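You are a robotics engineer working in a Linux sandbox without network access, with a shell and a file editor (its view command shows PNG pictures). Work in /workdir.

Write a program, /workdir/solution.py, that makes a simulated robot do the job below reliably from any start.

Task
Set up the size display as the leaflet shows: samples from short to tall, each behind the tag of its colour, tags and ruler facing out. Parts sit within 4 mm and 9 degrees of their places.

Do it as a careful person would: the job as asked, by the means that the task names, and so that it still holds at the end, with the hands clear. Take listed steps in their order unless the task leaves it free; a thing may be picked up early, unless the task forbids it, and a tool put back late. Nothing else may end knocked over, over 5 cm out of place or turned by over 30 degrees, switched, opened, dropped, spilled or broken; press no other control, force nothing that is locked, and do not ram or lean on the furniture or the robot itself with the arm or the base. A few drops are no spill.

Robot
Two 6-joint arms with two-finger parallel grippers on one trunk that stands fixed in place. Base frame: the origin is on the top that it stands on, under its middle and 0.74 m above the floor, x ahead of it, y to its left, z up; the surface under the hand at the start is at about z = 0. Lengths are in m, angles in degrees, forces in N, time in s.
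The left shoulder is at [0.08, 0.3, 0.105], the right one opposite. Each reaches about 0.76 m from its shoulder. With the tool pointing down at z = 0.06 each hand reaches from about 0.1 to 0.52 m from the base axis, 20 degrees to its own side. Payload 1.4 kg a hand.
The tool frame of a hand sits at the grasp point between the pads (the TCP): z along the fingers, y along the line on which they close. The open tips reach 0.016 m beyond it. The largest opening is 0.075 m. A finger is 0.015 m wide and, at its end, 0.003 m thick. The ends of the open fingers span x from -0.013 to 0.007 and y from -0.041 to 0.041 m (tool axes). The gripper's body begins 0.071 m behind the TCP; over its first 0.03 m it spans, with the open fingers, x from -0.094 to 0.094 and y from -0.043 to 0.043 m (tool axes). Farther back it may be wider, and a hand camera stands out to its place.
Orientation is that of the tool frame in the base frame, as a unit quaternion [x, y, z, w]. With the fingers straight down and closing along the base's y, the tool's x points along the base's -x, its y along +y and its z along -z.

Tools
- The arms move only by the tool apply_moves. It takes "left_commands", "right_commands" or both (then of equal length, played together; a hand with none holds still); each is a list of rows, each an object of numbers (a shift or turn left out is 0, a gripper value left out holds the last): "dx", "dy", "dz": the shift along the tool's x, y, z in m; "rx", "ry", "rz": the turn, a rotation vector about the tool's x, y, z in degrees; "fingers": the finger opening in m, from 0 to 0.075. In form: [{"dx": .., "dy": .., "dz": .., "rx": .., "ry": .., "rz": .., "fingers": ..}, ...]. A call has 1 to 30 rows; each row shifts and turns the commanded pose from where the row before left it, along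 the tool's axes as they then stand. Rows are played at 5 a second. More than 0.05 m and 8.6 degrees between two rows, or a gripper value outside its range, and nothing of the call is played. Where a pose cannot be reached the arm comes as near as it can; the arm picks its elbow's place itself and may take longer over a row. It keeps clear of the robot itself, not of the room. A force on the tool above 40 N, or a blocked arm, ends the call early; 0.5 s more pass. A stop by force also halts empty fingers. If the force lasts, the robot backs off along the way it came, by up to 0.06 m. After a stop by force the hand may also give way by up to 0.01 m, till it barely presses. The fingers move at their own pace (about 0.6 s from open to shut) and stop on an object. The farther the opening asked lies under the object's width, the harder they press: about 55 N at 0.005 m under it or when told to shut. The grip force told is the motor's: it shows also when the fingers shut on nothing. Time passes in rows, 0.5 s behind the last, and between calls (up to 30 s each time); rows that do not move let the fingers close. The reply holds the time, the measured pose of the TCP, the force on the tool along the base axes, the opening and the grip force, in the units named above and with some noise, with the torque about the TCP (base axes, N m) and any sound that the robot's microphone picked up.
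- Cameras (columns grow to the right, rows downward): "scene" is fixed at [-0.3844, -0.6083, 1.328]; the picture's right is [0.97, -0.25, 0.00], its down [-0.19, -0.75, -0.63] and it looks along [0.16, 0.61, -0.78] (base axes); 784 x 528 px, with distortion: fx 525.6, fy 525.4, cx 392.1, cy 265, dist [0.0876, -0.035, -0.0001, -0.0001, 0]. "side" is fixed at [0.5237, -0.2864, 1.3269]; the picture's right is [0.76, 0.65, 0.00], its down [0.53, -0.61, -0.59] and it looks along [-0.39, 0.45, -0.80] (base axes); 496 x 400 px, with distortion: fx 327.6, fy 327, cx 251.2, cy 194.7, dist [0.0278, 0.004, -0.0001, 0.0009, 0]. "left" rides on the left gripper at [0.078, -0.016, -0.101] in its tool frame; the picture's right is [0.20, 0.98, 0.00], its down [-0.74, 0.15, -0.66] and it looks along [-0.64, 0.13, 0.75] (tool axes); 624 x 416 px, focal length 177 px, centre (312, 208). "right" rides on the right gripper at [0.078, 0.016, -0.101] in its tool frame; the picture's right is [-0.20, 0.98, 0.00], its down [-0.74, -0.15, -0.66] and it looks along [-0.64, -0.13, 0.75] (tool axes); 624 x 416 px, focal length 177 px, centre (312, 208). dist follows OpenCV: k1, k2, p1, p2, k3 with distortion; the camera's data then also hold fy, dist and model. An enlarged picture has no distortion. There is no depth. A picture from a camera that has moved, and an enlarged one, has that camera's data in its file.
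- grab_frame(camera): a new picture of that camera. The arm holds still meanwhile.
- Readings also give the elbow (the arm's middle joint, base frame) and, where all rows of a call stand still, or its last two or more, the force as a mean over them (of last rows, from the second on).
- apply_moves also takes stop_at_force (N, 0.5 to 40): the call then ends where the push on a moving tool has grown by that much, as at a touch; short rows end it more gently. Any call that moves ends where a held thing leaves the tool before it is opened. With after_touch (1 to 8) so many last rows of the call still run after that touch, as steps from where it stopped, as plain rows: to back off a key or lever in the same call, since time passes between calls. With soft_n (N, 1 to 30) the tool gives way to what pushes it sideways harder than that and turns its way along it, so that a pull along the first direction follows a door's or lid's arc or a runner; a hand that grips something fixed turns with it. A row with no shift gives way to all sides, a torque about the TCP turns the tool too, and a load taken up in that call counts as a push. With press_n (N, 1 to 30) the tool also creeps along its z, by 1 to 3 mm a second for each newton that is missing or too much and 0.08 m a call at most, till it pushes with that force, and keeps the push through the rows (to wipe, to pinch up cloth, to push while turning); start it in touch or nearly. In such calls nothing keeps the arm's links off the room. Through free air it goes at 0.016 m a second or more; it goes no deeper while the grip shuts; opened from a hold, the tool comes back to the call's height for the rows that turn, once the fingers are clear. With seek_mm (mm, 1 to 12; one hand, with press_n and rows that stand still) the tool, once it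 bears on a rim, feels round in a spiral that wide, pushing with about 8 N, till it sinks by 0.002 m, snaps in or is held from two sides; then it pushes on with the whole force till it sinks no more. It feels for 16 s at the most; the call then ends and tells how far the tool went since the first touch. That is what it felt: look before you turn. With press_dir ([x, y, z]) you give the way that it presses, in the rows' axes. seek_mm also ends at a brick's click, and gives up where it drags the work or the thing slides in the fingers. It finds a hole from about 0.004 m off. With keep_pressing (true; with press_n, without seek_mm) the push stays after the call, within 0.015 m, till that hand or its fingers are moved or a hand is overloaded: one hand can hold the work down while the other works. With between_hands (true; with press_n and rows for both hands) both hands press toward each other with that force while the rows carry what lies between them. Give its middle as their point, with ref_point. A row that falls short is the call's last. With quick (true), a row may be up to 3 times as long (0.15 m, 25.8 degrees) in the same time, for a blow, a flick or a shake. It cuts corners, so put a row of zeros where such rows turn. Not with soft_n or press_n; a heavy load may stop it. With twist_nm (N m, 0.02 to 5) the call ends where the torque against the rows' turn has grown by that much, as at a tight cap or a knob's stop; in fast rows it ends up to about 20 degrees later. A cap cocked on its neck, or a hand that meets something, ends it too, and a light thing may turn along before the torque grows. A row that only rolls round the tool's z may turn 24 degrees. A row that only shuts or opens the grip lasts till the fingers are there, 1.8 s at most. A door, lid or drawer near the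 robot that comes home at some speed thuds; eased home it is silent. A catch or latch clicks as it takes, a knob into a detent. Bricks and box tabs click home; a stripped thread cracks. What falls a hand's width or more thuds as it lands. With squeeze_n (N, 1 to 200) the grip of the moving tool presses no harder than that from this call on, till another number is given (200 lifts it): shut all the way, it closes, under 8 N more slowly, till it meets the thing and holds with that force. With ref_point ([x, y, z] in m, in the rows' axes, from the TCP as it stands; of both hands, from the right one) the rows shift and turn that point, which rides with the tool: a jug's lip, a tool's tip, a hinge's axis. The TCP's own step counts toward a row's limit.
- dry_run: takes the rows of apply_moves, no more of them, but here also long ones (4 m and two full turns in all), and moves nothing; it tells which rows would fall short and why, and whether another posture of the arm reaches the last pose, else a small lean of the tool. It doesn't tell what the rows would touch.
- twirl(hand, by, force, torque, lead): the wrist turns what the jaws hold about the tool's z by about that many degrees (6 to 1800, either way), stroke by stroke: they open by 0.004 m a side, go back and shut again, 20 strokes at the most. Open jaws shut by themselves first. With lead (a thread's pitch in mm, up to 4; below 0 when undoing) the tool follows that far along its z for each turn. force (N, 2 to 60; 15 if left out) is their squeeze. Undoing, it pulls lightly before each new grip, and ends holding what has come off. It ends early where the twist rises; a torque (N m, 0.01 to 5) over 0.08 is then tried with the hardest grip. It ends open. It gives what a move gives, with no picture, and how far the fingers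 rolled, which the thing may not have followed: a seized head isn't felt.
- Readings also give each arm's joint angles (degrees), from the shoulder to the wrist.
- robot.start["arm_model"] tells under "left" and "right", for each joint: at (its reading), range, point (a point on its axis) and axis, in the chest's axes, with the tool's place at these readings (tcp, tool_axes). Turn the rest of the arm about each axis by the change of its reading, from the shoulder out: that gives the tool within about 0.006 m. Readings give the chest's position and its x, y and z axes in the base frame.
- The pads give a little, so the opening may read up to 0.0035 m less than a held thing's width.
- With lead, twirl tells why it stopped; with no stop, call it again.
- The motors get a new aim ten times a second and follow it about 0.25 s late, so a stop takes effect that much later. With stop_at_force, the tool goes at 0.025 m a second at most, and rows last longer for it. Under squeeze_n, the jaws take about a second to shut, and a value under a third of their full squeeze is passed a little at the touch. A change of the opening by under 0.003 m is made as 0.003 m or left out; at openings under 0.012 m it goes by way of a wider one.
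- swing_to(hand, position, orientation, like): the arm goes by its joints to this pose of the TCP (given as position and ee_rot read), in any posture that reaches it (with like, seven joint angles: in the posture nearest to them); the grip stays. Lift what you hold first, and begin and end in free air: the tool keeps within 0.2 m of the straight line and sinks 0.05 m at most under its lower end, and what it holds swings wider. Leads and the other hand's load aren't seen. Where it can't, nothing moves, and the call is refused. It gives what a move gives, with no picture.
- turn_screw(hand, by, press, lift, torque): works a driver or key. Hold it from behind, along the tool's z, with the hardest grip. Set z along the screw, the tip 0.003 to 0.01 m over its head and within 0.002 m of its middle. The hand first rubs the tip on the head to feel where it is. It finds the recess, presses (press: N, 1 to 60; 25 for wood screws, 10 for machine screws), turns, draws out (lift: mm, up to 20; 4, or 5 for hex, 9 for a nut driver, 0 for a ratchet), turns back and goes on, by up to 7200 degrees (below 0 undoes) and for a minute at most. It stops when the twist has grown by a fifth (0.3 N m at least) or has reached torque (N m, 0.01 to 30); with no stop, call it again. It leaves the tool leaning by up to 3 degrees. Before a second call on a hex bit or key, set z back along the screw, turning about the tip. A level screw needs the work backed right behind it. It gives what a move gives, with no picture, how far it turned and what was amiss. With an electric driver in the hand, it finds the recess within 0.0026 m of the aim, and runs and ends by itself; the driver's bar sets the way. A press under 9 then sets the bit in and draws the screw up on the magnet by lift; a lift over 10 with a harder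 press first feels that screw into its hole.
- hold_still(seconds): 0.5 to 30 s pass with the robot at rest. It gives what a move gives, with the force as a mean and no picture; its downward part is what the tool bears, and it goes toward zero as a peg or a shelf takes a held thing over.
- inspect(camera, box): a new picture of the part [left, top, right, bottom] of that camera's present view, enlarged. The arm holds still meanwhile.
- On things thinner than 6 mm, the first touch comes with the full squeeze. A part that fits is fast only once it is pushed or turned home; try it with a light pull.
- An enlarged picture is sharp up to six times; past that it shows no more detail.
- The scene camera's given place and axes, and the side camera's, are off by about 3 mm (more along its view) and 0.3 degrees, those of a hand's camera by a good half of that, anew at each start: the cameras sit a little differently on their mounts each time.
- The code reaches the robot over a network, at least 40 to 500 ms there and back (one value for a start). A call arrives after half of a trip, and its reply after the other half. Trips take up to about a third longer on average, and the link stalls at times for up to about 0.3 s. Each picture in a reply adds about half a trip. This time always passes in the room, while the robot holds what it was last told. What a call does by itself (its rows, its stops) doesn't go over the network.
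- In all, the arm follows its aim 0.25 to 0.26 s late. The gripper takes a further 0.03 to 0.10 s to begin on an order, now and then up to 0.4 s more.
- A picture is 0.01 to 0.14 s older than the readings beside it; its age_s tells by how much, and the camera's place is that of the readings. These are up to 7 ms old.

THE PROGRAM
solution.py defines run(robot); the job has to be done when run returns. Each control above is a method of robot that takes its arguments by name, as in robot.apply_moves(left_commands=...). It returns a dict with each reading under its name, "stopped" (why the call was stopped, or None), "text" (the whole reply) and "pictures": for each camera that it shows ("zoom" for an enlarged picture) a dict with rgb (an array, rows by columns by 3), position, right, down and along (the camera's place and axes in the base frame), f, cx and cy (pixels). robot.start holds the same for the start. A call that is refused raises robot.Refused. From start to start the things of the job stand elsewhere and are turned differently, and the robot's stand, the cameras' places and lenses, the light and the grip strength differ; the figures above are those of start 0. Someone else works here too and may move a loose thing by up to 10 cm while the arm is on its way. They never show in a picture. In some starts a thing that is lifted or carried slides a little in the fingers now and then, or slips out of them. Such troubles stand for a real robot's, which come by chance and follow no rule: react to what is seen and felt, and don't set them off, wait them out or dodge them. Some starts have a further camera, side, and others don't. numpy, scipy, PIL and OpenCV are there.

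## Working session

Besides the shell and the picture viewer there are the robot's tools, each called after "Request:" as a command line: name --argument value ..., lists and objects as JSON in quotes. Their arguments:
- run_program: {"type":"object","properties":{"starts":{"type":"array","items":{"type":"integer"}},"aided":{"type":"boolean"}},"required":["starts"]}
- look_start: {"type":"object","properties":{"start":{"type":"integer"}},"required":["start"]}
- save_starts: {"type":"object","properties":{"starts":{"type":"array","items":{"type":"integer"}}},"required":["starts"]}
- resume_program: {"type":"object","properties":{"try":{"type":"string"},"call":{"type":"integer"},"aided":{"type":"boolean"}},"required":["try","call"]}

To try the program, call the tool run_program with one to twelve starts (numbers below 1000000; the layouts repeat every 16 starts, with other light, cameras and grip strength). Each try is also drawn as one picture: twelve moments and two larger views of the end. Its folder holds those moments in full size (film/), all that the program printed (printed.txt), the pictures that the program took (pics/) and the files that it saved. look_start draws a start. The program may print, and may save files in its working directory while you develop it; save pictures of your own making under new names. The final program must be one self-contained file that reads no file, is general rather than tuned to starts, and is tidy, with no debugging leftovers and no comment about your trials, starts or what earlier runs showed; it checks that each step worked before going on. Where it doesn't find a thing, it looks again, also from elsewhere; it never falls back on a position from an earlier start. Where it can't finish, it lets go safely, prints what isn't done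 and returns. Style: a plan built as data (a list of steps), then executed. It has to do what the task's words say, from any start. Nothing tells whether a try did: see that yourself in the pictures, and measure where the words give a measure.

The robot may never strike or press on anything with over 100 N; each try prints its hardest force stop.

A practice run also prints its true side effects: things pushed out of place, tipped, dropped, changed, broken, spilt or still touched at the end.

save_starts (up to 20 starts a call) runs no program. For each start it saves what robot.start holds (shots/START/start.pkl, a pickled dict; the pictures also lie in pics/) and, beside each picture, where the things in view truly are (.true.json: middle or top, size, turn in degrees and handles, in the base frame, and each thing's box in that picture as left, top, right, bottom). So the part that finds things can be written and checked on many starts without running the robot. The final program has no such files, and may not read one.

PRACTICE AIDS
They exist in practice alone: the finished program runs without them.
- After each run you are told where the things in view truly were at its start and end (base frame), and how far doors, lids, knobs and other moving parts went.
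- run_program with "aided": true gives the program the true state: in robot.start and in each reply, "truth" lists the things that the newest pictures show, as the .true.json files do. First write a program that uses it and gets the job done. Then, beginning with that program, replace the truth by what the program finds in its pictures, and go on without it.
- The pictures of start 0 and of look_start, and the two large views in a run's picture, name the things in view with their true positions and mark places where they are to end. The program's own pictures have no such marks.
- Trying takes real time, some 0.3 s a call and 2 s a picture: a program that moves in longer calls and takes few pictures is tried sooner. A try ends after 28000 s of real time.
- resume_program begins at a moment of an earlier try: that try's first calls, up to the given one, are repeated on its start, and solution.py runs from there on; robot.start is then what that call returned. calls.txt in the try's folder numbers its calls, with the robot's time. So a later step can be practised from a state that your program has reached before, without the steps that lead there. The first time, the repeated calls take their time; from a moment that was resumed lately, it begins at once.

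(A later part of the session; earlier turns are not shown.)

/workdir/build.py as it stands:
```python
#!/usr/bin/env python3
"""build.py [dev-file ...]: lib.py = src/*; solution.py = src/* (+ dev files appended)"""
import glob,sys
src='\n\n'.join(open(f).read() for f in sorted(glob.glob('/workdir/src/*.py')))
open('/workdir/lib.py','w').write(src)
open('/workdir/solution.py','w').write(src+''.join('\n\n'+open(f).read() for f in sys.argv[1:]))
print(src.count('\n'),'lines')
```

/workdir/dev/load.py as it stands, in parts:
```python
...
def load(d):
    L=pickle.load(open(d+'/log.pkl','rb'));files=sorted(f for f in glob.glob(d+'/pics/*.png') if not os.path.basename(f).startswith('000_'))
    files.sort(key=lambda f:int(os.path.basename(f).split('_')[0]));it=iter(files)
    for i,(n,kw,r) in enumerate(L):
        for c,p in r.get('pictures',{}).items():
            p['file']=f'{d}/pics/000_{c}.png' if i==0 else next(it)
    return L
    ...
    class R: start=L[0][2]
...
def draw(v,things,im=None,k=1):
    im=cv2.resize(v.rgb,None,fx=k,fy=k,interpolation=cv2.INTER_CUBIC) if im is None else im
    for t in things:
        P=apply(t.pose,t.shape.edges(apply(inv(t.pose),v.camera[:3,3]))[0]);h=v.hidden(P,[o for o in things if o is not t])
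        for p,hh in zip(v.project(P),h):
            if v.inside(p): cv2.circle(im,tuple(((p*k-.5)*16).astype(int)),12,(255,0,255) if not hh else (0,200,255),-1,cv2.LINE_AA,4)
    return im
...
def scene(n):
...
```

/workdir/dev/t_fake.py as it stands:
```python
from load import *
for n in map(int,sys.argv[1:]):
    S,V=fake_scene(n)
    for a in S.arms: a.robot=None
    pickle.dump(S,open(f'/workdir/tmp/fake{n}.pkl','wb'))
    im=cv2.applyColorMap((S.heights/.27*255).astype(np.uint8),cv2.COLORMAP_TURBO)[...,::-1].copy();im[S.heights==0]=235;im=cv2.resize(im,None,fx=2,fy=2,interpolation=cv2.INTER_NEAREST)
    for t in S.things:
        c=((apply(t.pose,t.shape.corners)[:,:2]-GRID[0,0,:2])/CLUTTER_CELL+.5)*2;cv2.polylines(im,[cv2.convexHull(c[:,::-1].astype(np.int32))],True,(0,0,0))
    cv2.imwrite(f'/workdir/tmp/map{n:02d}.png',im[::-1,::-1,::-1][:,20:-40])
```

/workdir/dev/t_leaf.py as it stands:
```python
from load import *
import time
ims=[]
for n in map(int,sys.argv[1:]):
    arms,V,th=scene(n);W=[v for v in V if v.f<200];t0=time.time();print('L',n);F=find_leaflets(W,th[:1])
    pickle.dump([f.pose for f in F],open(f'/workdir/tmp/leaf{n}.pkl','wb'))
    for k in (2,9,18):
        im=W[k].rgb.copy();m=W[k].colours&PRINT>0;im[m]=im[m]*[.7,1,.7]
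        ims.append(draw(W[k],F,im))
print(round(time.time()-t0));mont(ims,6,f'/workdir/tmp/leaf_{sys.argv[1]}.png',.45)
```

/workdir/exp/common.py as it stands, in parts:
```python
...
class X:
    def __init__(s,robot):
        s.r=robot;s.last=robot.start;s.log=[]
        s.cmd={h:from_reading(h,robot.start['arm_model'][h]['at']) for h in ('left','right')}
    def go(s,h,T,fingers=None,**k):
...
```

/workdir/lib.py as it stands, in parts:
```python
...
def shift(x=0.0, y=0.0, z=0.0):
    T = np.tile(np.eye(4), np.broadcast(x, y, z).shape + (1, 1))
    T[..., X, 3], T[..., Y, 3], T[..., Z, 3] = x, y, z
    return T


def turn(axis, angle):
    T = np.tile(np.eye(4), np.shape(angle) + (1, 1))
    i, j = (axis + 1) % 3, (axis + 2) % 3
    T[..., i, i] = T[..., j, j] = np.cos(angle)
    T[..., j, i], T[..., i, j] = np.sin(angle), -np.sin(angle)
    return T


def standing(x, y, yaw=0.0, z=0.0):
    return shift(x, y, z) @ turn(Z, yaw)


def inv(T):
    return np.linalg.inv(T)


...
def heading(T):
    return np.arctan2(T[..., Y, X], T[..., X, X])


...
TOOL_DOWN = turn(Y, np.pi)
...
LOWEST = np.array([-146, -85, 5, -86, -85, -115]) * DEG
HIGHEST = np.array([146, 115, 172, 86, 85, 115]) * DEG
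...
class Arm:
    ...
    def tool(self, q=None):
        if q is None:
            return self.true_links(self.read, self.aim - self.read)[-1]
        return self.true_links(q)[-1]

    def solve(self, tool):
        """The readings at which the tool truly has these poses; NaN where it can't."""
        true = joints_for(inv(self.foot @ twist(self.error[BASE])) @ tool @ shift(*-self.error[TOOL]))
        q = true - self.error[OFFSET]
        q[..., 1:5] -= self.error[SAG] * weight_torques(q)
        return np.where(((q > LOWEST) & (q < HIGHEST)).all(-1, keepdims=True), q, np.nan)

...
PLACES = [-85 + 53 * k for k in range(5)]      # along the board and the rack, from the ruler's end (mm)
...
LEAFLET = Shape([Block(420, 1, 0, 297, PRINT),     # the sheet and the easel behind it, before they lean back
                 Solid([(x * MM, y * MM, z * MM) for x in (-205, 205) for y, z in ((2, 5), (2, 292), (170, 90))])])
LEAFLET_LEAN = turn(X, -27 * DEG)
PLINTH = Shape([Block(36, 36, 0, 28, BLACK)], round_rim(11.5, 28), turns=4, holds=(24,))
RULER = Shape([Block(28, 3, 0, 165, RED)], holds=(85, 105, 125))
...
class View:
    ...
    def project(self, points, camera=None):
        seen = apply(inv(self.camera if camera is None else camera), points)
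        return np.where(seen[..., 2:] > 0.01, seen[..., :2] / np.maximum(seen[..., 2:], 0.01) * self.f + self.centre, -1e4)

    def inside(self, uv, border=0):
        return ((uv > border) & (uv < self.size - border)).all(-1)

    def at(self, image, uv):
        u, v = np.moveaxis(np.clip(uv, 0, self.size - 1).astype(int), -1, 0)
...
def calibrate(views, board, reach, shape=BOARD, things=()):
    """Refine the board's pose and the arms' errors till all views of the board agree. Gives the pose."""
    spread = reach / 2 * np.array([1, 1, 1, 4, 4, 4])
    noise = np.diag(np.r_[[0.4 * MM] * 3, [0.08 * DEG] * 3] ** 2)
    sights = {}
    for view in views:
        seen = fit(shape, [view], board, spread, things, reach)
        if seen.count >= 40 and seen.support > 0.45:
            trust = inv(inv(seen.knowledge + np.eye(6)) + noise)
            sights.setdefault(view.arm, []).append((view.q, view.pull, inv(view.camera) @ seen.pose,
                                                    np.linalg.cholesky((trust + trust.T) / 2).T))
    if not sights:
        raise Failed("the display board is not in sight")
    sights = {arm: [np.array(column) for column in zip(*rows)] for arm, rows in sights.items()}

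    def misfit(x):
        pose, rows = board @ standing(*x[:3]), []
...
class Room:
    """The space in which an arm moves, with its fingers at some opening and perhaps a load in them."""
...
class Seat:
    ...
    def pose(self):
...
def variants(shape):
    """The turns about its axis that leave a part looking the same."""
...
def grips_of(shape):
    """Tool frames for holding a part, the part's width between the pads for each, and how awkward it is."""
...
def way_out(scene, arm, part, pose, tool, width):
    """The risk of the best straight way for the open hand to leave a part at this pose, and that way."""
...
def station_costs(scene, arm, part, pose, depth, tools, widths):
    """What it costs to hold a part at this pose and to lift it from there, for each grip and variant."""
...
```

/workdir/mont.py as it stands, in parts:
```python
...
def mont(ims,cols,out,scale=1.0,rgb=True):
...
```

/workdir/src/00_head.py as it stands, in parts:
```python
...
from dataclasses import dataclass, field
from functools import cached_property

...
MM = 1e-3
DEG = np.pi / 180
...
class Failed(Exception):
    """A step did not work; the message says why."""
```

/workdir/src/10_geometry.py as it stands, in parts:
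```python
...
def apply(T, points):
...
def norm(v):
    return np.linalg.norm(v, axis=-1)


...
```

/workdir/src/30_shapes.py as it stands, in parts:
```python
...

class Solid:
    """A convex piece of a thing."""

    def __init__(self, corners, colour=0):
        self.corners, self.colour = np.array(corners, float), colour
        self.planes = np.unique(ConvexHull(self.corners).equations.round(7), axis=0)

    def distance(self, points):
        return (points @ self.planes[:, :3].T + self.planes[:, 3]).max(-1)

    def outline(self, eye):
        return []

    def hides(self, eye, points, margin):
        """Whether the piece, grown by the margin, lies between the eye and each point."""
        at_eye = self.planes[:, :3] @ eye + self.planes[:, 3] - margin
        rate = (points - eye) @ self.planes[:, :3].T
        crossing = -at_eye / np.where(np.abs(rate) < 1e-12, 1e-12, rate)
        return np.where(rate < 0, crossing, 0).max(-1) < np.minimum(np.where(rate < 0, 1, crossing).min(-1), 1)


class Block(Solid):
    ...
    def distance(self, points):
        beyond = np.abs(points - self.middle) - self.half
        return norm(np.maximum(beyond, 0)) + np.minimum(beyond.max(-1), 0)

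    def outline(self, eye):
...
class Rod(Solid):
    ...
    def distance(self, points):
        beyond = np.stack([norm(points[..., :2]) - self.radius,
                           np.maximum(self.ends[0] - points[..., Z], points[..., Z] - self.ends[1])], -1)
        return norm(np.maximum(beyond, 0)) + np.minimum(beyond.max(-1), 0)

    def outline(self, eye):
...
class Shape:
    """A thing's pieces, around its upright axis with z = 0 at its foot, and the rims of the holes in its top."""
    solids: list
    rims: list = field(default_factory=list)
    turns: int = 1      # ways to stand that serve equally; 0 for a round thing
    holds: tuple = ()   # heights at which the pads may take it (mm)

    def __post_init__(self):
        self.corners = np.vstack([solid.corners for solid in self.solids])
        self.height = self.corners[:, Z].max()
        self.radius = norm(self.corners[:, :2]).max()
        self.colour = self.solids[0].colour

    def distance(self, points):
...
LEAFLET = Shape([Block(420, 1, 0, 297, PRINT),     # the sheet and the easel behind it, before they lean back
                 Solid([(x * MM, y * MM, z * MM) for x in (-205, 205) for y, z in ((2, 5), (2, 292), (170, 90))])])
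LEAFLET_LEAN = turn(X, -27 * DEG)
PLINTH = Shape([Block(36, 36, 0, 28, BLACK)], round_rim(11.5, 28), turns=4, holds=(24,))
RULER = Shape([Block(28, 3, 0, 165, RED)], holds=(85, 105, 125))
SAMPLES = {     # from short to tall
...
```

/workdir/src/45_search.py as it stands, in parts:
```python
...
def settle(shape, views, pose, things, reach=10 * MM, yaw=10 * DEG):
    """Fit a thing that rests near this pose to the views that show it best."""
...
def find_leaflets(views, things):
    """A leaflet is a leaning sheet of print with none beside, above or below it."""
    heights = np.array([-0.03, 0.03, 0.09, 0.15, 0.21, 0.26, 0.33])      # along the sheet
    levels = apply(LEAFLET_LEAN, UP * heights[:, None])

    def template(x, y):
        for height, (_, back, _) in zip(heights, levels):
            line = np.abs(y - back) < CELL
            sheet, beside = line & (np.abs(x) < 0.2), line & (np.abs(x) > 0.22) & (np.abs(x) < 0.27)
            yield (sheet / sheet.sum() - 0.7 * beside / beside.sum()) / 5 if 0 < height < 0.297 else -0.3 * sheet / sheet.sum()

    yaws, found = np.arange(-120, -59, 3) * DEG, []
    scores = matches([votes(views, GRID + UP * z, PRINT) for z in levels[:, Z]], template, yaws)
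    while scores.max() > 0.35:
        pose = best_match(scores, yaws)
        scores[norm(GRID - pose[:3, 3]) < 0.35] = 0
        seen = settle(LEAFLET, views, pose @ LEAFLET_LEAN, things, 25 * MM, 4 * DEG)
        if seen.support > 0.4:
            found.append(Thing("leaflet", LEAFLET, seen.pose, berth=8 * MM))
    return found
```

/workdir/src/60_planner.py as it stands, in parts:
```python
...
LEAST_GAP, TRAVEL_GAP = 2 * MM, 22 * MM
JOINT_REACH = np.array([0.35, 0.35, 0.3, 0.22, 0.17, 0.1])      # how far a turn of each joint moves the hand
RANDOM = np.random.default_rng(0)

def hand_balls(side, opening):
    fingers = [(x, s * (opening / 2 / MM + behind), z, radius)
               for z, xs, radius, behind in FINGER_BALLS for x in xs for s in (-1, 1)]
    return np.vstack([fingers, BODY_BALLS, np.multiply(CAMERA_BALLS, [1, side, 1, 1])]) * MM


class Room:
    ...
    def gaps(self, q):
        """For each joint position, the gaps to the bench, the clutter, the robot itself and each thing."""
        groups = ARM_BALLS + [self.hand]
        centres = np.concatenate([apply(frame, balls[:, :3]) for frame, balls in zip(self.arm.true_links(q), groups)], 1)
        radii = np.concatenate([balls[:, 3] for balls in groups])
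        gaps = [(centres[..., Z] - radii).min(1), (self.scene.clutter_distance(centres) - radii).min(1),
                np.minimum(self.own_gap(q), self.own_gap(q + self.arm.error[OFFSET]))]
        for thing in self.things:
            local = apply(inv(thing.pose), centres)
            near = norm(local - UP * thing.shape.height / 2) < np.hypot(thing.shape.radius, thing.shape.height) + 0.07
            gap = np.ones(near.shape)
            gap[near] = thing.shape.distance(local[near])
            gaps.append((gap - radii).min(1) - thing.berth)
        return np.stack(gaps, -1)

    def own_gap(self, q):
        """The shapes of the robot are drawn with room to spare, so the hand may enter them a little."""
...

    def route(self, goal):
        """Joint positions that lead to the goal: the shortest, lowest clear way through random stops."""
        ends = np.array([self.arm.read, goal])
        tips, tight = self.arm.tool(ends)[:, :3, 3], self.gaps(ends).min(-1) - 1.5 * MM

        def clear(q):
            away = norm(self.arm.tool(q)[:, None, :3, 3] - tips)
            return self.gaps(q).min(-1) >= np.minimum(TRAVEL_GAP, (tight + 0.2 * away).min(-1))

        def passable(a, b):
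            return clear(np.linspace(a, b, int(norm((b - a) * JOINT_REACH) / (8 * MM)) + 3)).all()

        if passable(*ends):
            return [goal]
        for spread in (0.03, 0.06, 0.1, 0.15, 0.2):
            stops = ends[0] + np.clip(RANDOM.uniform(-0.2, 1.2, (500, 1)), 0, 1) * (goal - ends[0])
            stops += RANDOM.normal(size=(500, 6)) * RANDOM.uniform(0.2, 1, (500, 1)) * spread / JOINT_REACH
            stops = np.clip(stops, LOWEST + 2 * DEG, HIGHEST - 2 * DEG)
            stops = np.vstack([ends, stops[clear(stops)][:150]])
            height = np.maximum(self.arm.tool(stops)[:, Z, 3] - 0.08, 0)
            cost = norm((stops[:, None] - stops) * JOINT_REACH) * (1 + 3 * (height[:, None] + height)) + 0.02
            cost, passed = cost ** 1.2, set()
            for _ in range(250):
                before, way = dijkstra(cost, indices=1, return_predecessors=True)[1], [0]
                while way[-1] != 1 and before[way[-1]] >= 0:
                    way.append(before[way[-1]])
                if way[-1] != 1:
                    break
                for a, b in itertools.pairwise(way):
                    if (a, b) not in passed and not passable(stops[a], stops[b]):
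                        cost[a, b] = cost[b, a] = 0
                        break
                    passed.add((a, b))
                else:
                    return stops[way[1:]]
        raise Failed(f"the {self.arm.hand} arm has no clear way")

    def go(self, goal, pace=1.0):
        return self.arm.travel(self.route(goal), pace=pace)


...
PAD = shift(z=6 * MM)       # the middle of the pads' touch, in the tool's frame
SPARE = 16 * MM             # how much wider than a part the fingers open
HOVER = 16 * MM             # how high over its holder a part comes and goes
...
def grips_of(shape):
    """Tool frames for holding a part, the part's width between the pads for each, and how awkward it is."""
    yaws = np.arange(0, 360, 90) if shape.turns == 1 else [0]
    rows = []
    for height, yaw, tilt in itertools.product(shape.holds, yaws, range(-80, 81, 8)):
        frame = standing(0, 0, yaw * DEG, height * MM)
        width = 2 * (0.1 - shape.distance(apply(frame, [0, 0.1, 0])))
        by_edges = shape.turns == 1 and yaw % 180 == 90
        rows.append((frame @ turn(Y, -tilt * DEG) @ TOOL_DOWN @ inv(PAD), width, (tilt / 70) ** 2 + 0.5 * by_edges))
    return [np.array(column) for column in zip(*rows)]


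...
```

```bash
cd /workdir; export OMP_NUM_THREADS=1; python3 - <<'E'
p='src/10_geometry.py';s=open(p).read()
s=s.replace("return np.linalg.norm(v, axis=-1)",'return np.sqrt(np.einsum("...i,...i", v, v))')
open(p,'w').write(s)
p='src/30_shapes.py';s=open(p).read()
s=s.replace('''        beyond = np.abs(points - self.middle) - self.half
        return norm(np.maximum(beyond, 0)) + np.minimum(beyond.max(-1), 0)
''','''        return outside(np.abs(points - self.middle) - self.half)
''')
s=s.replace('''        beyond = np.stack([norm(points[..., :2]) - self.radius,
                           np.maximum(self.ends[0] - points[..., Z], points[..., Z] - self.ends[1])], -1)
        return norm(np.maximum(beyond, 0)) + np.minimum(beyond.max(-1), 0)
''','''        return outside(np.stack([norm(points[..., :2]) - self.radius,
                                 np.maximum(self.ends[0] - points[..., Z], points[..., Z] - self.ends[1])], -1))
''')
s=s.replace('''class Solid:
''','''def outside(beyond):
    """The signed distance from a box, given how far beyond it a point is along each axis."""
    return norm(np.maximum(beyond, 0)) + np.minimum(reduce(np.maximum, np.moveaxis(beyond, -1, 0)), 0)


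class Solid:
''')
open(p,'w').write(s)
p='src/00_head.py';s=open(p).read()
s=s.replace("import cached_property","import cached_property, reduce")
open(p,'w').write(s)
p='src/60_planner.py';s=open(p).read()
a=s.index("        for thing in self.things:\n            local");b=s.index("        return np.stack(gaps, -1)")
s=s[:a]+'''        for thing in self.things:
            corners = apply(thing.pose, thing.shape.corners)
            middle = corners.mean(0)
            near = norm(centres - middle) < norm(corners - middle).max() + 0.08
            gap = np.ones(near.shape)
            if near.any():
                gap[near] = thing.distance(centres[near])
            gaps.append((gap - radii).min(1) - thing.berth)
'''+s[b:]
a=s.index("    def route(self");b=s.index("    def go(self")
s=s[:a]+'''    def route(self, goal):
        """Joint positions that lead to the goal. Trees of random steps grow from both ends till they meet."""
        ends = np.array([self.arm.read, goal])
        tips, tight = self.arm.tool(ends)[:, :3, 3], self.gaps(ends).min(-1) - 1.5 * MM

        def progress(a, b):
            """How much of each step from a to b is clear; only near the ends may the gaps be narrow."""
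            counts = (joint_distance(a, b) / (9 * MM)).astype(int) + 2
            step, t = np.repeat(np.arange(len(a)), counts), np.concatenate([np.arange(1, n + 1) / n for n in counts])
            q = a[step] + t[:, None] * (b - a)[step]
            away = norm(self.arm.tool(q)[:, None, :3, 3] - tips)
            blocked = self.gaps(q).min(-1) < np.minimum(TRAVEL_GAP, (tight + 0.15 * away).min(-1))
            share = np.ones(len(a))
            np.minimum.at(share, step[blocked], (t - 1 / counts[step])[blocked])
            return share

        def shortened(way):
            first, second = np.triu_indices(len(way), 1)
            cost = np.zeros((len(way),) * 2)
            cost[first, second] = (joint_distance(way[first], way[second]) + 0.02) * (
                (progress(way[first], way[second]) == 1) | (second == first + 1))
            before, kept = dijkstra(cost, indices=0, return_predecessors=True)[1], [len(way) - 1]
            while kept[0]:
                kept.insert(0, before[kept[0]])
            return way[kept]

        if progress(ends[:1], ends[1:])[0] == 1:
            return ends[1:]
        trees = [[ends[:1]], [ends[1:]]]      # each entry is the way from the tree's end to one of its tips
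        for attempt in range(40):
            own, other = trees[attempt % 2], trees[1 - attempt % 2]
            targets = ends[0] + np.clip(RANDOM.uniform(-0.3, 1.3, (30, 1)), 0, 1) * (goal - ends[0])
            targets += RANDOM.normal(size=(30, 6)) * min(0.03 + 0.008 * attempt, 0.2) / JOINT_REACH
            targets = np.clip(targets, LOWEST + 2 * DEG, HIGHEST - 2 * DEG)
            ways, starts = nearest_ways(own, targets)
            share = progress(starts, targets)
            grown = [np.vstack([way, start + t * (0.8 if t < 1 else 1) * (target - start)])
                     for way, start, target, t in zip(ways, starts, targets, share) if t > 0]
            if not grown:
                continue
            own += grown
            reached = np.array([way[-1] for way in grown])
            ways, starts = nearest_ways(other, reached)
            joined = [np.vstack([a, b[::-1]]) for a, b, t in zip(grown, ways, progress(reached, starts)) if t == 1]
            if joined:
                way = shortened(min(joined, key=lambda way: joint_distance(way[:-1], way[1:]).sum())[::1 - attempt % 2 * 2])
                return shortened(np.insert(way, range(1, len(way)), (way[:-1] + way[1:]) / 2, axis=0))[1:]
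        raise Failed(f"the {self.arm.hand} arm has no clear way")

'''+s[b:]
s=s.replace('''def hand_balls(''','''def joint_distance(a, b):
    return norm((a - b) * JOINT_REACH)


def nearest_ways(ways, targets):
    """For each target, the way whose last stop is nearest to it, and that stop."""
    stops = np.array([way[-1] for way in ways])
    nearest = joint_distance(targets[:, None], stops).argmin(1)
    return [ways[k] for k in nearest], stops[nearest]


def hand_balls(''')
open(p,'w').write(s)
E
python3 build.py; cd dev; (python3 t_plan.py 0 1 2 3 4 5 6 7 > ../tmp/o1 2>&1 &  python3 t_plan.py 8 9 10 11 12 13 14 15 > ../tmp/o2 2>&1; wait); cat ../tmp/o1 ../tmp/o2 | sed 's/ | /|/g'
```

```text
1118 lines
0 l t+8 c1.5 12|l t-8 c2.1 33|l t+0 c1.6 23|l t-24 c2.0 24|l t-24 c2.0 23|l t-16 c0.9 32|l t-8 c0.8 22|l t-8 c0.7 12|l t-8 c0.8 23|l t-24 c0.8 13|l t-8 c1.5E 12|l t-8 c1.8 33|l t-16 c1.9 13|l t-16 c2.2 12|l t-32 c3.1 13|l t+8 c2.9 22   10s
1 l t+8 c1.6 12|l t+0 c1.6 23|l t-8 c2.0 33|l t-8 c1.8 34|l t+0 c1.7 23|l t+0 c0.8 14|l t-16 c0.8 22|l t-8 c0.8 22|l t-8 c0.8 23|l t-24 c0.8 12|l t-8 c1.3E 22|l t-8 c1.7 33|l t-16 c1.8 12|l t-16 c2.2 12|l t-32 c3.1 13|l t+8 c3.1 21   10s
2 l t+0 c1.8 22|l t+16 c1.6 23|l t+16 c1.6 12|l t+16 c1.7 22|l t-24 c3.1 22|l t-16 c0.8 12|l t-8 c0.7 32|l t-8 c0.7 23|l t-40 c1.0 22|l t-24 c0.8 23|l t-16 c1.4 33|l t+8 c3.4 24|l t-8 c1.8 44|l t-8 c2.6 44|l t+8 c2.9 24|l t+16 c1.8 44   15s
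3 l t+8 c2.0 23|l t-24 c5.2 33|l t+8 c1.7 24|l t+0 c1.7 12|l t-8 c2.0 22|l t-8 c0.8 32|l t-8 c0.9 22|l t-8 c0.7 34|l t-8 c0.8 45|l t-16 c0.8 33|ruler NONE|l t+0 c1.8 44|pill capsule tag NONE|l t-16 c2.2 34|l t+8 c4.5 54|l t+8 c2.8 34   16s
4 l t+0 c1.6 12|l t-8 c1.9 23|plinth NONE|l t+0 c1.7 23|l t+16 c2.0 33|l t+16 c1.1 23|l t+0 c0.8 33|l t+8 c1.1 23|l t-16 c0.8 22|l t-16 c0.8 22|l t-16 c1.3 31|l t+0 c1.7 23|l t-8 c1.8 13|l t-16 c2.2 12|l t+8 c2.9 13|l t+16 c2.1 22   9s
5 l t+32 c3.8 14|l t-24 c2.2 23|l t-8 c1.9 14|l t-8 c1.9 13|l t-24 c1.9 13|l t-16 c1.0 12|r t-16 c0.8 23|r t-32 c1.1 12|r t-16 c0.9 12|r t-16 c0.8 22|l t-16 c1.0 22|l t-8 c1.7 22|r t-16 c1.8 23|r t-8 c1.9 11|r t-16 c2.6 24|l t+16 c3.1E 22   14s
6 l t+16 c1.6 13|l t+16 c1.7 13|l t+0 c1.7 23|plinth NONE|l t+16 c1.8 23|l t-16 c0.8 22|l t-24 c0.9 22|l t-16 c0.8 22|l t-16 c1.0 22|l t-24 c0.9 32|l t-24 c1.5E 32|l t+0 c2.0 33|l t-8 c1.8 11|l t-16 c2.3 22|l t-16 c2.7 13|l t+16 c2.1 22   8s
7 l t+8 c4.0 32|plinth NONE|l t+0 c2.0 34|l t-24 c2.0 22|l t-8 c1.9 24|l t-32 c1.1 22|l t-8 c0.9 22|l t-16 c0.8 23|l t-16 c0.8 22|l t-24 c0.9 22|l t-16 c1.4E 21|l t-8 c1.7 22|l t-16 c1.9 13|l t-16 c2.2 12|l t-24 c3.1 13|l t-32 c3.7E 22   10s
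8 l t+16 c1.7 12|l t+0 c2.4 34|l t+16 c2.9 33|l t+8 c1.8 22|plinth NONE|l t+16 c1.2 45|l t-24 c1.0 13|l t-16 c0.8 22|l t-16 c0.9 33|l t-24 c0.9 32|ruler NONE|l t+0 c3.2 32|l t+8 c2.8 34|l t+8 c2.7 23|l t+16 c3.6 23|l t+8 c5.5 32   17s
9 l t-24 c1.9 12|l t-16 c2.0 33|l t-8 c2.0 24|l t+0 c2.1 35|l t-8 c1.9 24|l t-24 c1.0 22|l t-16 c0.8 23|l t-24 c0.8 12|l t-16 c1.1 33|l t-24 c0.9 22|l t-24 c1.5E 42|l t+0 c2.1 22|l t-8 c1.9 23|l t+0 c2.0 12|l t-16 c2.9 13|l t+16 c2.5 13   10s
10 l t+0 c1.7 13|l t+16 c1.6 33|l t+8 c2.2 22|l t-8 c1.8 23|l t+0 c1.7 54|l t-16 c1.0 34|l t-16 c0.8 22|l t-16 c0.8 22|l t-32 c1.0 32|l t-16 c0.9 22|l t-40 c1.2 22|l t-8 c2.3 23|l t-8 c1.8 11|l t+8 c2.0 12|l t-16 c2.6 13|l t+16 c1.7 12   12s
11 l t+0 c1.9 23|l t-8 c1.8 34|l t-16 c1.9 23|l t-16 c2.1 12|l t-24 c2.1 14|r t-24 c0.9 13|r t-24 c0.9 22|r t-16 c0.8 22|r t-16 c0.9 22|r t-24 c0.8 12|l t-32 c1.1 12|l t-8 c1.7 23|r t-16 c1.8 23|r t-8 c2.0 11|r t-16 c2.6 23|r t-40 c3.4 12   12s
12 l t+16 c2.2 23|l t+0 c1.7 13|l t+0 c2.0 22|l t+32 c5.5 13|l t-24 c1.9 12|r t-40 c2.0 24|l t-8 c0.8 12|l t-16 c1.0 14|r t+8 c0.8 22|r t-16 c0.8 12|l t-24 c1.2 22|l t-8 c1.7 22|r t-16 c1.8 23|r t-8 c1.9 11|r t-16 c2.6 23|l t+16 c3.0E 22   15s
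13 l t+8 c1.6 14|l t+0 c1.8 24|l t+24 c3.9 34|l t+8 c1.8 42|l t+16 c1.9 34|l t-8 c0.8 33|l t-8 c0.8 12|l t-16 c0.8 12|l t-8 c0.9 22|l t-16 c0.9 22|l t+16 c1.3 21|l t+0 c1.7 22|l t-8 c1.8 13|l t-16 c2.2 12|l t+8 c2.9 13|l t+16 c2.3 22   12s
14 l t-24 c2.9 13|l t+16 c1.6 23|l t+0 c1.7 25|l t+0 c1.7 24|plinth NONE|l t+0 c0.8 12|l t+0 c0.8 43|l t-8 c0.7 22|l t-8 c0.7 32|l t-24 c0.8 12|l t-16 c1.2 41|l t+0 c1.7 33|l t-8 c1.8 13|l t-16 c2.2 12|l t+8 c2.9 13|l t+16 c2.0 22   10s
15 l t+8 c1.7 13|l t+0 c1.8 23|l t+0 c1.8 23|l t+8 c2.1 24|l t-8 c2.2 24|l t-24 c0.9 23|l t-24 c0.9 22|l t-16 c0.8 22|l t-24 c1.0 32|l t-24 c0.9 32|l t-32 c1.4E 32|l t+0 c1.8 12|l t-8 c1.9 13|l t+8 c2.0 11|l t+8 c2.9 13|l t+8 c3.4 12   10s
```

```bash
cd /workdir/dev; export OMP_NUM_THREADS=1; cat > t_why.py <<'E'
from load import *
for n,k in ((4,2),(6,3),(7,1),(8,4),(14,4)):
    S=pickle.load(open(f'/workdir/tmp/fake{n}.pkl','rb'));B=S.board;a=S.arms[0]
    p=[t for t in S.things if t.shape.turns==4][k];tools,w,awk=grips_of(PLINTH)
    print(n,p.pose[:2,3],round(heading(p.pose)/DEG),'r',norm(p.pose[:2,3]-a.foot[:2,3]).round(3))
    first=station_costs(S,a,p,p.pose,0,tools,w);last=station_costs(S,a,p,B.pose@shift(PLACES[k]*MM,.02,.018),.01,tools,w)
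    print(' pick ',first.min(1).round(1));print(' place',last.min(1).round(1))
    F=p.pose@variants(PLINTH)@tools[:,None];q=a.solve(F);ok=np.isfinite(q).all(-1);R=Room(S,a,.052,ignore=[p]);g=R.gaps(q[ok]);names=['bench','clutter','own']+[t.name for t in R.things]
    print('  ',[(int(-80+8*i),int(j),names[x.argmin()],round(x.min()*1e3)) for (i,j),x in zip(np.argwhere(ok),g) if x.min()>-.025][:24])
E
python3 t_why.py
```

```text
4 [0.461 0.699] -8 r 0.566
 pick  [inf inf inf inf inf inf inf inf inf inf inf inf inf inf inf inf inf inf inf inf inf]
 place [inf inf inf inf inf inf 0.6 0.5 0.5 0.5 0.5 0.6 0.7 0.7 inf inf inf inf inf inf inf]
   [(32, 0, 'leaflet', -8), (32, 1, 'leaflet', -15), (40, 0, 'leaflet', -11), (40, 1, 'leaflet', 0), (48, 0, 'leaflet', -13), (48, 1, 'plinth', 1), (56, 0, 'leaflet', -13), (56, 1, 'plinth', -4), (64, 0, 'bench', -18), (64, 1, 'bench', -18)]
6 [0.57 0.56] -92 r 0.572
 pick  [inf inf inf inf inf inf inf inf inf inf inf inf inf inf 0.4 0.6 1.4 inf inf inf inf]
 place [inf inf inf inf inf 1.2 0.6 0.5 0.5 0.5 0.5 0.6 0.7 0.7 inf inf inf inf inf inf inf]
   [(32, 1, 'bench', 12), (40, 1, 'bench', 12), (48, 1, 'plinth', 9), (56, 1, 'bench', 2), (64, 1, 'bench', -18)]
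7 [0.552 0.455] 101 r 0.516
 pick  [inf inf inf inf inf inf inf inf inf inf inf inf inf inf inf inf 2.3 inf inf inf inf]
 place [inf inf inf inf inf inf 0.6 0.5 0.5 0.5 0.5 0.6 0.7 0.7 inf inf inf inf inf inf inf]
   [(16, 3, 'leaflet', 0), (24, 3, 'leaflet', 0), (32, 3, 'leaflet', 1), (40, 3, 'leaflet', 2), (48, 3, 'board', 3), (56, 3, 'board', -3), (64, 3, 'bench', -18)]
8 [0.389 0.8  ] -117 r 0.599
 pick  [inf inf inf inf inf inf inf inf inf inf inf inf inf inf inf inf inf inf inf inf inf]
 place [inf inf inf inf inf inf 0.6 0.6 0.6 0.8 0.9 0.6 0.7 0.7 inf inf inf 2.6 inf inf inf]
   [(32, 2, 'leaflet', -13), (40, 2, 'leaflet', -8), (48, 2, 'leaflet', -7), (56, 2, 'leaflet', -6), (64, 2, 'bench', -18)]
14 [0.533 0.612] 47 r 0.567
 pick  [inf inf inf inf inf inf inf inf inf inf inf inf inf inf 0.3 0.5 1.1 inf inf inf inf]
 place [inf inf inf inf inf inf 0.6 0.5 0.5 0.6 0.5 0.6 0.7 0.7 inf inf inf inf inf inf inf]
   [(24, 0, 'ruler', -20), (32, 0, 'bench', 12), (40, 0, 'bench', 12), (48, 0, 'bench', 12), (56, 0, 'bench', 2), (64, 0, 'bench', -18)]
```

```bash
cd /workdir/dev; export OMP_NUM_THREADS=1; cat > t_see.py <<'E'
from load import *
ims=[]
for n,k in ((8,4),(4,2),(7,1)):
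    S=pickle.load(open(f'/workdir/tmp/fake{n}.pkl','rb'));arms,V,th=scene(n)
    p=[t for t in S.things if t.shape.turns==4][k];c=p.pose[:3,3]+[0,.04,.05];LF=[t for t in S.things if t.name=='leaflet']
    C=[v for v in V if v.inside(v.project(c),60) and v.at(v.clear,v.project(c)) and v.arm.side>0];C.sort(key=lambda v:-v.f/norm(v.camera[:3,3]-c))
    for v in C[:4]:
        im=draw(v,LF+[p],k=2);u=(v.project(c)*2).astype(int);h=int(v.f*2*.3);im=cv2.getRectSubPix(im,(2*h,2*h),tuple(map(float,u)));ims.append(cv2.resize(im,(400,400),interpolation=cv2.INTER_CUBIC))
mont(ims,4,'/workdir/tmp/a.png')
E
python3 t_see.py
```

```text
(no output)
```

View /workdir/tmp/a.png

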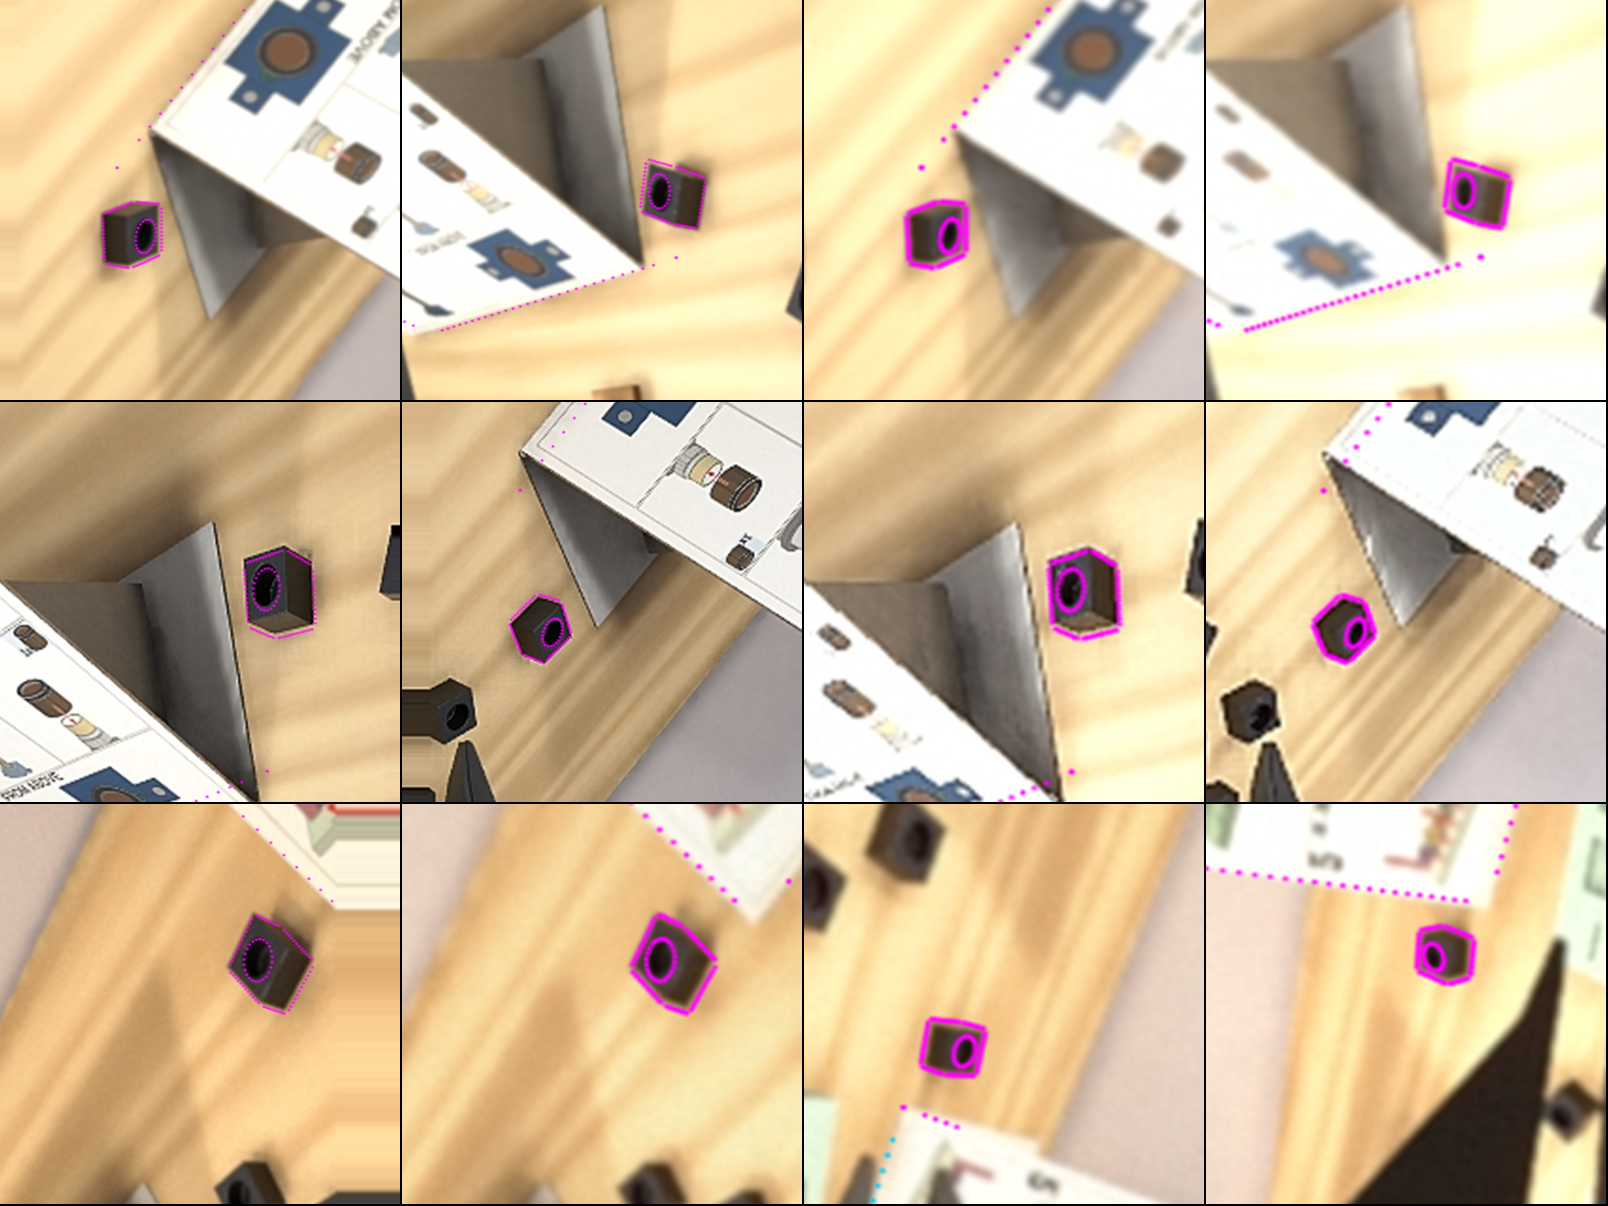

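```bash
cd /workdir; export OMP_NUM_THREADS=1; python3 - <<'E'
p='src/30_shapes.py';s=open(p).read()
s=s.replace("for x in (-205, 205)","for x in (-145, 145)")
s=s.replace("# heights at which the pads may take it (mm)","# heights down to which the fingertips may come to take it (mm)")
for a,b in (("(24,)","(14,)"),("(85, 105, 125)","(75, 95, 115)"),("(47,)","(37,)"),("(53,)","(43,)"),("(74,)","(64,)"),("(66,)","(56,)"),("(111,)","(101,)"),("(31,)","(20,)")):
    assert "holds="+a in s; s=s.replace("holds="+a,"holds=="+b)
s=s.replace("holds==","holds=")
open(p,'w').write(s)
p='src/60_planner.py';s=open(p).read()
s=s.replace('''        frame = standing(0, 0, yaw * DEG, height * MM)
        width = 2 * (0.1 - shape.distance(apply(frame, [0, 0.1, 0])))
''','''        tool = turn(Z, yaw * DEG) @ turn(Y, -tilt * DEG) @ TOOL_DOWN @ inv(PAD)
        tool[Z, 3] += height * MM - apply(tool, TIP)[:, Z].min()
        width = 2 * (0.1 - shape.distance(apply(tool @ PAD, [0, 0.1, 0])))
''')
s=s.replace("rows.append((frame @ turn(Y, -tilt * DEG) @ TOOL_DOWN @ inv(PAD), width, (tilt","rows.append((tool, round(width, 4), (tilt")
s=s.replace("SPARE = 16","TIP = np.array([(0, 0, 16), (8, 0, 16), (-13, 0, 3)]) * MM\nSPARE = 16")
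open(p,'w').write(s)
E
python3 build.py; cd dev; (python3 t_leaf.py 0 1 2 3 4 5 6 7 >/dev/null; python3 t_fake.py 0 1 2 3 4 5 6 7; python3 t_plan.py 0 1 2 3 4 5 6 7 ) > ../tmp/o1 2>&1 &  (python3 t_leaf.py 8 9 10 11 12 13 14 15 >/dev/null; python3 t_fake.py 8 9 10 11 12 13 14 15; python3 t_plan.py 8 9 10 11 12 13 14 15) > ../tmp/o2 2>&1; wait; cat ../tmp/o1 ../tmp/o2 | sed 's/ | /|/g' | grep -o -E '^[0-9]+ |[^|]*(NONE|no clear|c[4-9]\.)[^|]*' | tr '\n' '|'; python3 t_why.py; python3 -c "
from load import *
for n in range(16): print(n,[(*(p[:2,3]/MM).round().astype(int).tolist(),round(heading(p)/DEG)) for p in pickle.load(open(f'/workdir/tmp/leaf{n}.pkl','rb'))])"
```

```text
1120 lines
0 |1 |2 |3 |ruler NONE|pill capsule tag NONE|l t+8 c4.7 43|4 |5 l t+32 c4.0 12|6 |7 l t+8 c4.0 32|8 |plinth NONE|ruler NONE|l t+8 c5.8 23   15s|9 |10 |11 |12 |l t+32 c5.5 15|13 |14 |15 |4 [0.461 0.699] -8 r 0.566
 pick  [inf inf inf inf inf inf inf inf inf inf inf inf inf inf inf 0.6 1.8 3.3 inf inf inf]
 place [inf inf inf inf inf inf 0.7 0.6 0.5 0.5 0.5 0.5 0.5 0.5 0.5 0.8 1.4 inf inf inf inf]
   [(32, 0, 'leaflet', 2), (32, 1, 'leaflet', 2), (40, 0, 'leaflet', 7), (40, 1, 'bench', 15), (48, 0, 'leaflet', 5), (48, 1, 'plinth', 3), (56, 0, 'leaflet', 4), (56, 1, 'plinth', -4), (64, 0, 'bench', -17), (64, 1, 'bench', -17)]
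6 [0.57 0.56] -92 r 0.572
 pick  [inf inf inf inf inf inf inf inf inf inf inf inf inf inf 0.3 0.4 1.1 3.1 inf inf inf]
 place [inf inf inf inf inf 1.3 0.8 0.6 0.5 0.5 0.5 0.5 0.5 0.5 0.5 0.9 2.  inf inf inf inf]
   [(-32, 0, 'leaflet', -20), (-24, 0, 'ruler', -25), (32, 1, 'leaflet', 13), (40, 1, 'bench', 15), (48, 1, 'plinth', 10), (56, 1, 'plinth', 3), (64, 1, 'bench', -17)]
7 [0.552 0.455] 101 r 0.516
 pick  [inf inf inf inf inf inf inf inf inf inf inf inf inf inf 1.3 1.1 1.7 inf inf inf inf]
 place [inf inf inf inf inf inf 0.7 0.6 0.5 0.5 0.5 0.5 0.5 0.5 0.5 0.8 1.3 inf inf inf inf]
   [(16, 3, 'leaflet', 1), (24, 3, 'leaflet', 1), (32, 3, 'leaflet', 2), (40, 3, 'leaflet', 5), (48, 3, 'board', 5), (56, 3, 'board', -3), (64, 3, 'bench', -17)]
8 [0.389 0.8  ] -117 r 0.599
 pick  [inf inf inf inf inf inf inf inf inf inf inf inf inf inf inf inf inf inf inf inf inf]
 place [inf inf inf inf inf inf 0.7 0.6 0.6 0.8 0.9 0.5 0.5 0.5 0.5 0.8 1.3 2.2 inf inf inf]
   [(32, 2, 'leaflet', -17), (40, 2, 'leaflet', -9), (48, 2, 'leaflet', -8), (56, 2, 'leaflet', -8), (64, 2, 'bench', -17)]
14 [0.533 0.612] 47 r 0.567
 pick  [inf inf inf inf inf inf inf inf inf inf inf inf inf inf 0.2 0.4 0.9 2.2 inf inf inf]
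 place [inf inf inf inf inf inf 0.7 0.6 0.5 0.6 0.5 0.5 0.5 0.5 0.5 0.8 1.3 inf inf inf inf]
   [(24, 0, 'ruler', -20), (32, 0, 'bench', 15), (40, 0, 'bench', 15), (48, 0, 'bench', 14), (56, 0, 'bench', 4), (64, 0, 'bench', -17)]
0 [(489, 178, -90), (291, 867, -91)]
1 [(488, 124, -91), (485, -587, -90), (304, 818, -89)]
2 [(517, 196, -90), (345, 870, -89), (530, -530, -91)]
3 [(438, 223, -91), (428, -487, -90), (247, 910, -91)]
4 [(486, 205, -82), (356, 977, -90)]
5 [(452, 31, -94), (491, -678, -90), (299, 730, -88)]
6 [(376, 981, -90), (548, 277, -91), (548, -434, -92)]
7 [(531, 189, -90), (545, -540, -92), (356, 865, -90)]
8 [(548, 377, -90), (348, 1023, -89)]
9 [(373, 992, -88), (561, 322, -91)]
10 [(359, 996, -91), (507, 383, -91), (534, -390, -92)]
11 [(546, -13, -90), (335, 670, -90), (561, -724, -89)]
12 [(438, 14, -93), (304, 721, -91), (477, -672, -92)]
13 [(486, 302, -90), (325, 966, -89), (540, -426, -90)]
14 [(540, 285, -89), (328, 970, -90), (638, -392, -59)]
15 [(552, 274, -91), (371, 977, -90), (549, -437, -91)]
```

```bash
cd /workdir; export OMP_NUM_THREADS=1; python3 - <<'E'
p='src/45_search.py';s=open(p).read()
s=s.replace('''        seen = settle(LEAFLET, views, pose @ LEAFLET_LEAN, things, 25 * MM, 4 * DEG)
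''','''        seen = settle(LEAFLET, views, pose @ LEAFLET_LEAN, things, 50 * MM, 4 * DEG)
        seen = settle(LEAFLET, views, seen.pose, things, 25 * MM, 4 * DEG)
        print("LF", round(seen.support, 2), (seen.pose[:2, 3] / MM).round().astype(int).tolist(), round(heading(seen.pose) / DEG))
''')
open(p,'w').write(s)
E
python3 build.py; cd dev; (python3 t_leaf.py 0 1 2 3 4 5 6 7 > ../tmp/o1 2>&1 &  python3 t_leaf.py 8 9 10 11 12 13 14 15 > ../tmp/o2 2>&1; wait); cat ../tmp/o1 ../tmp/o2 | sed 's/LF//' | awk '{printf "%s%s", (/^L/?"\n":" |"), $0}' | sed 's/  */ /g'; echo; python3 t_fake.py 8 3; cat > t_why2.py <<'E'
from load import *
for n in (8,3):
    S=pickle.load(open(f'/workdir/tmp/fake{n}.pkl','rb'));B=S.board;a=S.arms[0]
    p=[t for t in S.things if t.name=='ruler'][0];tools,w,awk=grips_of(RULER)
    for nm,pose in (('pick',p.pose),('place',B.pose@shift(-.135,.02,.008))):
        c=station_costs(S,a,p,pose,.02,tools,w).reshape(3,4,-1)
        for y in range(4): print(n,nm,y*90,' '.join(''.join('.' if np.isinf(x) else str(min(9,int(x))) for x in c[h,y]) for h in range(3)))
E
python3 t_why2.py
```

```text
1122 lines

L 0 | 0.64 [489, 178] -90 | 0.57 [493, -531] -90 | 0.55 [290, 867] -91
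L 1 | 0.69 [488, 124] -91 | 0.68 [485, -587] -90 | 0.56 [310, 822] -90
L 2 | 0.68 [517, 196] -90 | 0.51 [343, 869] -90 | 0.62 [529, -533] -91
L 3 | 0.68 [438, 223] -91 | 0.63 [428, -487] -90 | 0.52 [248, 915] -91
L 4 | 0.69 [486, 205] -82 | 0.61 [342, 968] -91 | 0.4 [634, -415] -57
L 5 | 0.67 [452, 31] -94 | 0.6 [502, -678] -90 | 0.5 [298, 728] -89
L 6 | 0.59 [376, 981] -90 | 0.66 [548, 277] -91 | 0.67 [548, -434] -92
L 7 | 0.74 [531, 189] -90 | 0.61 [534, -536] -91 | 0.51 [355, 865] -90 |3
L 8 | 0.67 [548, 377] -90 | 0.5 [348, 1059] -91 | 0.28 [552, -227] -120
L 9 | 0.62 [376, 1014] -90 | 0.74 [561, 322] -91 | 0.31 [558, -315] -115
L 10 | 0.59 [360, 1011] -92 | 0.68 [507, 382] -91 | 0.67 [534, -390] -92
L 11 | 0.64 [546, -13] -89 | 0.56 [348, 677] -89 | 0.71 [561, -724] -89
L 12 | 0.76 [438, 14] -93 | 0.46 [304, 722] -91 | 0.66 [478, -688] -91
L 13 | 0.68 [476, 307] -93 | 0.47 [321, 964] -90 | 0.59 [541, -426] -90
L 14 | 0.76 [540, 285] -89 | 0.62 [328, 970] -90 | 0.44 [647, -407] -59
L 15 | 0.75 [552, 274] -91 | 0.62 [371, 976] -90 | 0.68 [549, -436] -91 |3
8 pick 0 ....001.............. ..00001.............. .000001..............
8 pick 90 .........000000000001 ..........00000000000 ...........0000000000
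8 pick 180 .........0000000000.. ..........0000000001. ...........0000000001
8 pick 270 .000001.............. .000001.............. .000001..............
8 place 0 ....0000000.......... ..................... .....................
8 place 90 ..................... ..................... .....................
8 place 180 ...........00000..... ..................... .....................
8 place 270 ...........0000000001 ...........0000000000 ............000000000
3 pick 0 ..................... ..................... .....................
3 pick 90 ..................... ..................... .............11......
3 pick 180 ..........001........ ..................... .....................
3 pick 270 ..................... ..................... .....................
3 place 0 ..0000000000......... .0000000000.......... .000000000...........
3 place 90 ..................... ..................... .....................
3 place 180 ........000000000002. ..........0000000001. ...........00000000..
3 place 270 ..........00000000... ..........000000000.. ...........000000000.
```

```bash
cd /workdir; export OMP_NUM_THREADS=1; python3 - <<'E'
p='src/45_search.py';s=open(p).read()
s=''.join(l for l in s.splitlines(True) if 'print("LF' not in l).replace('seen.support > 0.4:\n            found','seen.support > 0.45:\n            found')
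open(p,'w').write(s)
import pickle
st=pickle.load(open('shots/8/start.pkl','rb'))
m=st['arm_model']['left'];print([ (j['range']) for j in (m['joints'] if 'joints' in m else m.values()) if isinstance(j,dict) and 'range' in j] or m)
E
python3 build.py; cd dev; cat > t_why2.py <<'E'
from load import *
S=pickle.load(open(f'/workdir/tmp/fake8.pkl','rb'));B=S.board;a=S.arms[0];print(a.error[:6]/DEG)
p=[t for t in S.things if t.name=='ruler'][0];tools,w,awk=grips_of(RULER)
for k in (4,5,6):
    for pose in (p.pose,B.pose@shift(-.135,.02,.008)):
        print(k,(a.solve(pose@tools[k])/DEG).round(),way_out(S,a,p,pose,pose@tools[k],w[k]))
        H=hand_balls(1,.019);d=RULER.distance(apply(tools[k],H[:,:3]))-H[:,3];print('   ',d.min(),H[d.argmin()])
E
python3 t_why2.py
```

```text
{'at': [0.47, 25.13, 0.0, 76.2, 79.54, 89.37, 0.62], 'range': [[-148.0, 173.0], [-88.0, 118.0], [0.0, 0.0], [2.0, 175.0], [-88.0, 88.0], [2.0, 178.0], [-118.0, 118.0]], 'point': [[0.06, 0.3, -0.0409], [0.08, 0.2998, 0.0], [0.08, 0.2998, 0.0], [0.1921, 0.2989, 0.2391], [0.4441, 0.2969, 0.2498], [0.4825, 0.2966, 0.1752], [0.4424, 0.2965, 0.1405]], 'axis': [[0.0, 0.0, -1.0], [0.0081, 1.0, 0.0], [0.0, 0.0, 0.0], [0.0081, 1.0, 0.0], [0.0081, 1.0, 0.0], [0.9999, -0.0081, -0.0151], [0.0152, 0.0109, 0.9998]], 'slides': [False, False, False, False, False, False, False], 'tcp': [0.3965, 0.295, 0.0102], 'tool_axes': [[-0.9999, -0.0027, 0.0152], [-0.0029, 0.9999, -0.0108], [-0.0152, -0.0109, -0.9998]]}
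1121 lines
[-0.286  0.89   0.245 -2.088 -0.044 -1.024]
4 [  15.  -13.  145.   36.   47. -107.] (np.float64(0.6249410179881627), array([ 0.002, -0.045,  0.04 ]))
    0.0065 [ 0.001 -0.011  0.013  0.003]
4 [ 11.  36.  85.  77. -46.  70.] (np.float64(2.1614112626168476), array([ 0.003,  0.045, -0.   ]))
    0.0065 [ 0.001 -0.011  0.013  0.003]
5 [  19.  -15.  141.   43.   38. -110.] (np.float64(0.5938498163751007), array([ 0.002, -0.042,  0.042]))
    0.0065 [ 0.001 -0.011  0.013  0.003]
5 [  9.  32.  85.  75. -39.  75.] (np.float64(1.003953778377609), array([ 0.003,  0.045, -0.   ]))
    0.0065 [ 0.001 -0.011  0.013  0.003]
6 [  23.  -15.  137.   48.   30. -113.] (np.float64(0.6265709885292238), array([ 0.002, -0.045, -0.   ]))
    0.0065 [ 0.001 -0.011  0.013  0.003]
6 [  7.  29.  85.  74. -31.  79.] (np.float64(0.7129287582829256), array([ 0.003,  0.045, -0.   ]))
    0.0065 [ 0.001 -0.011  0.013  0.003]
```

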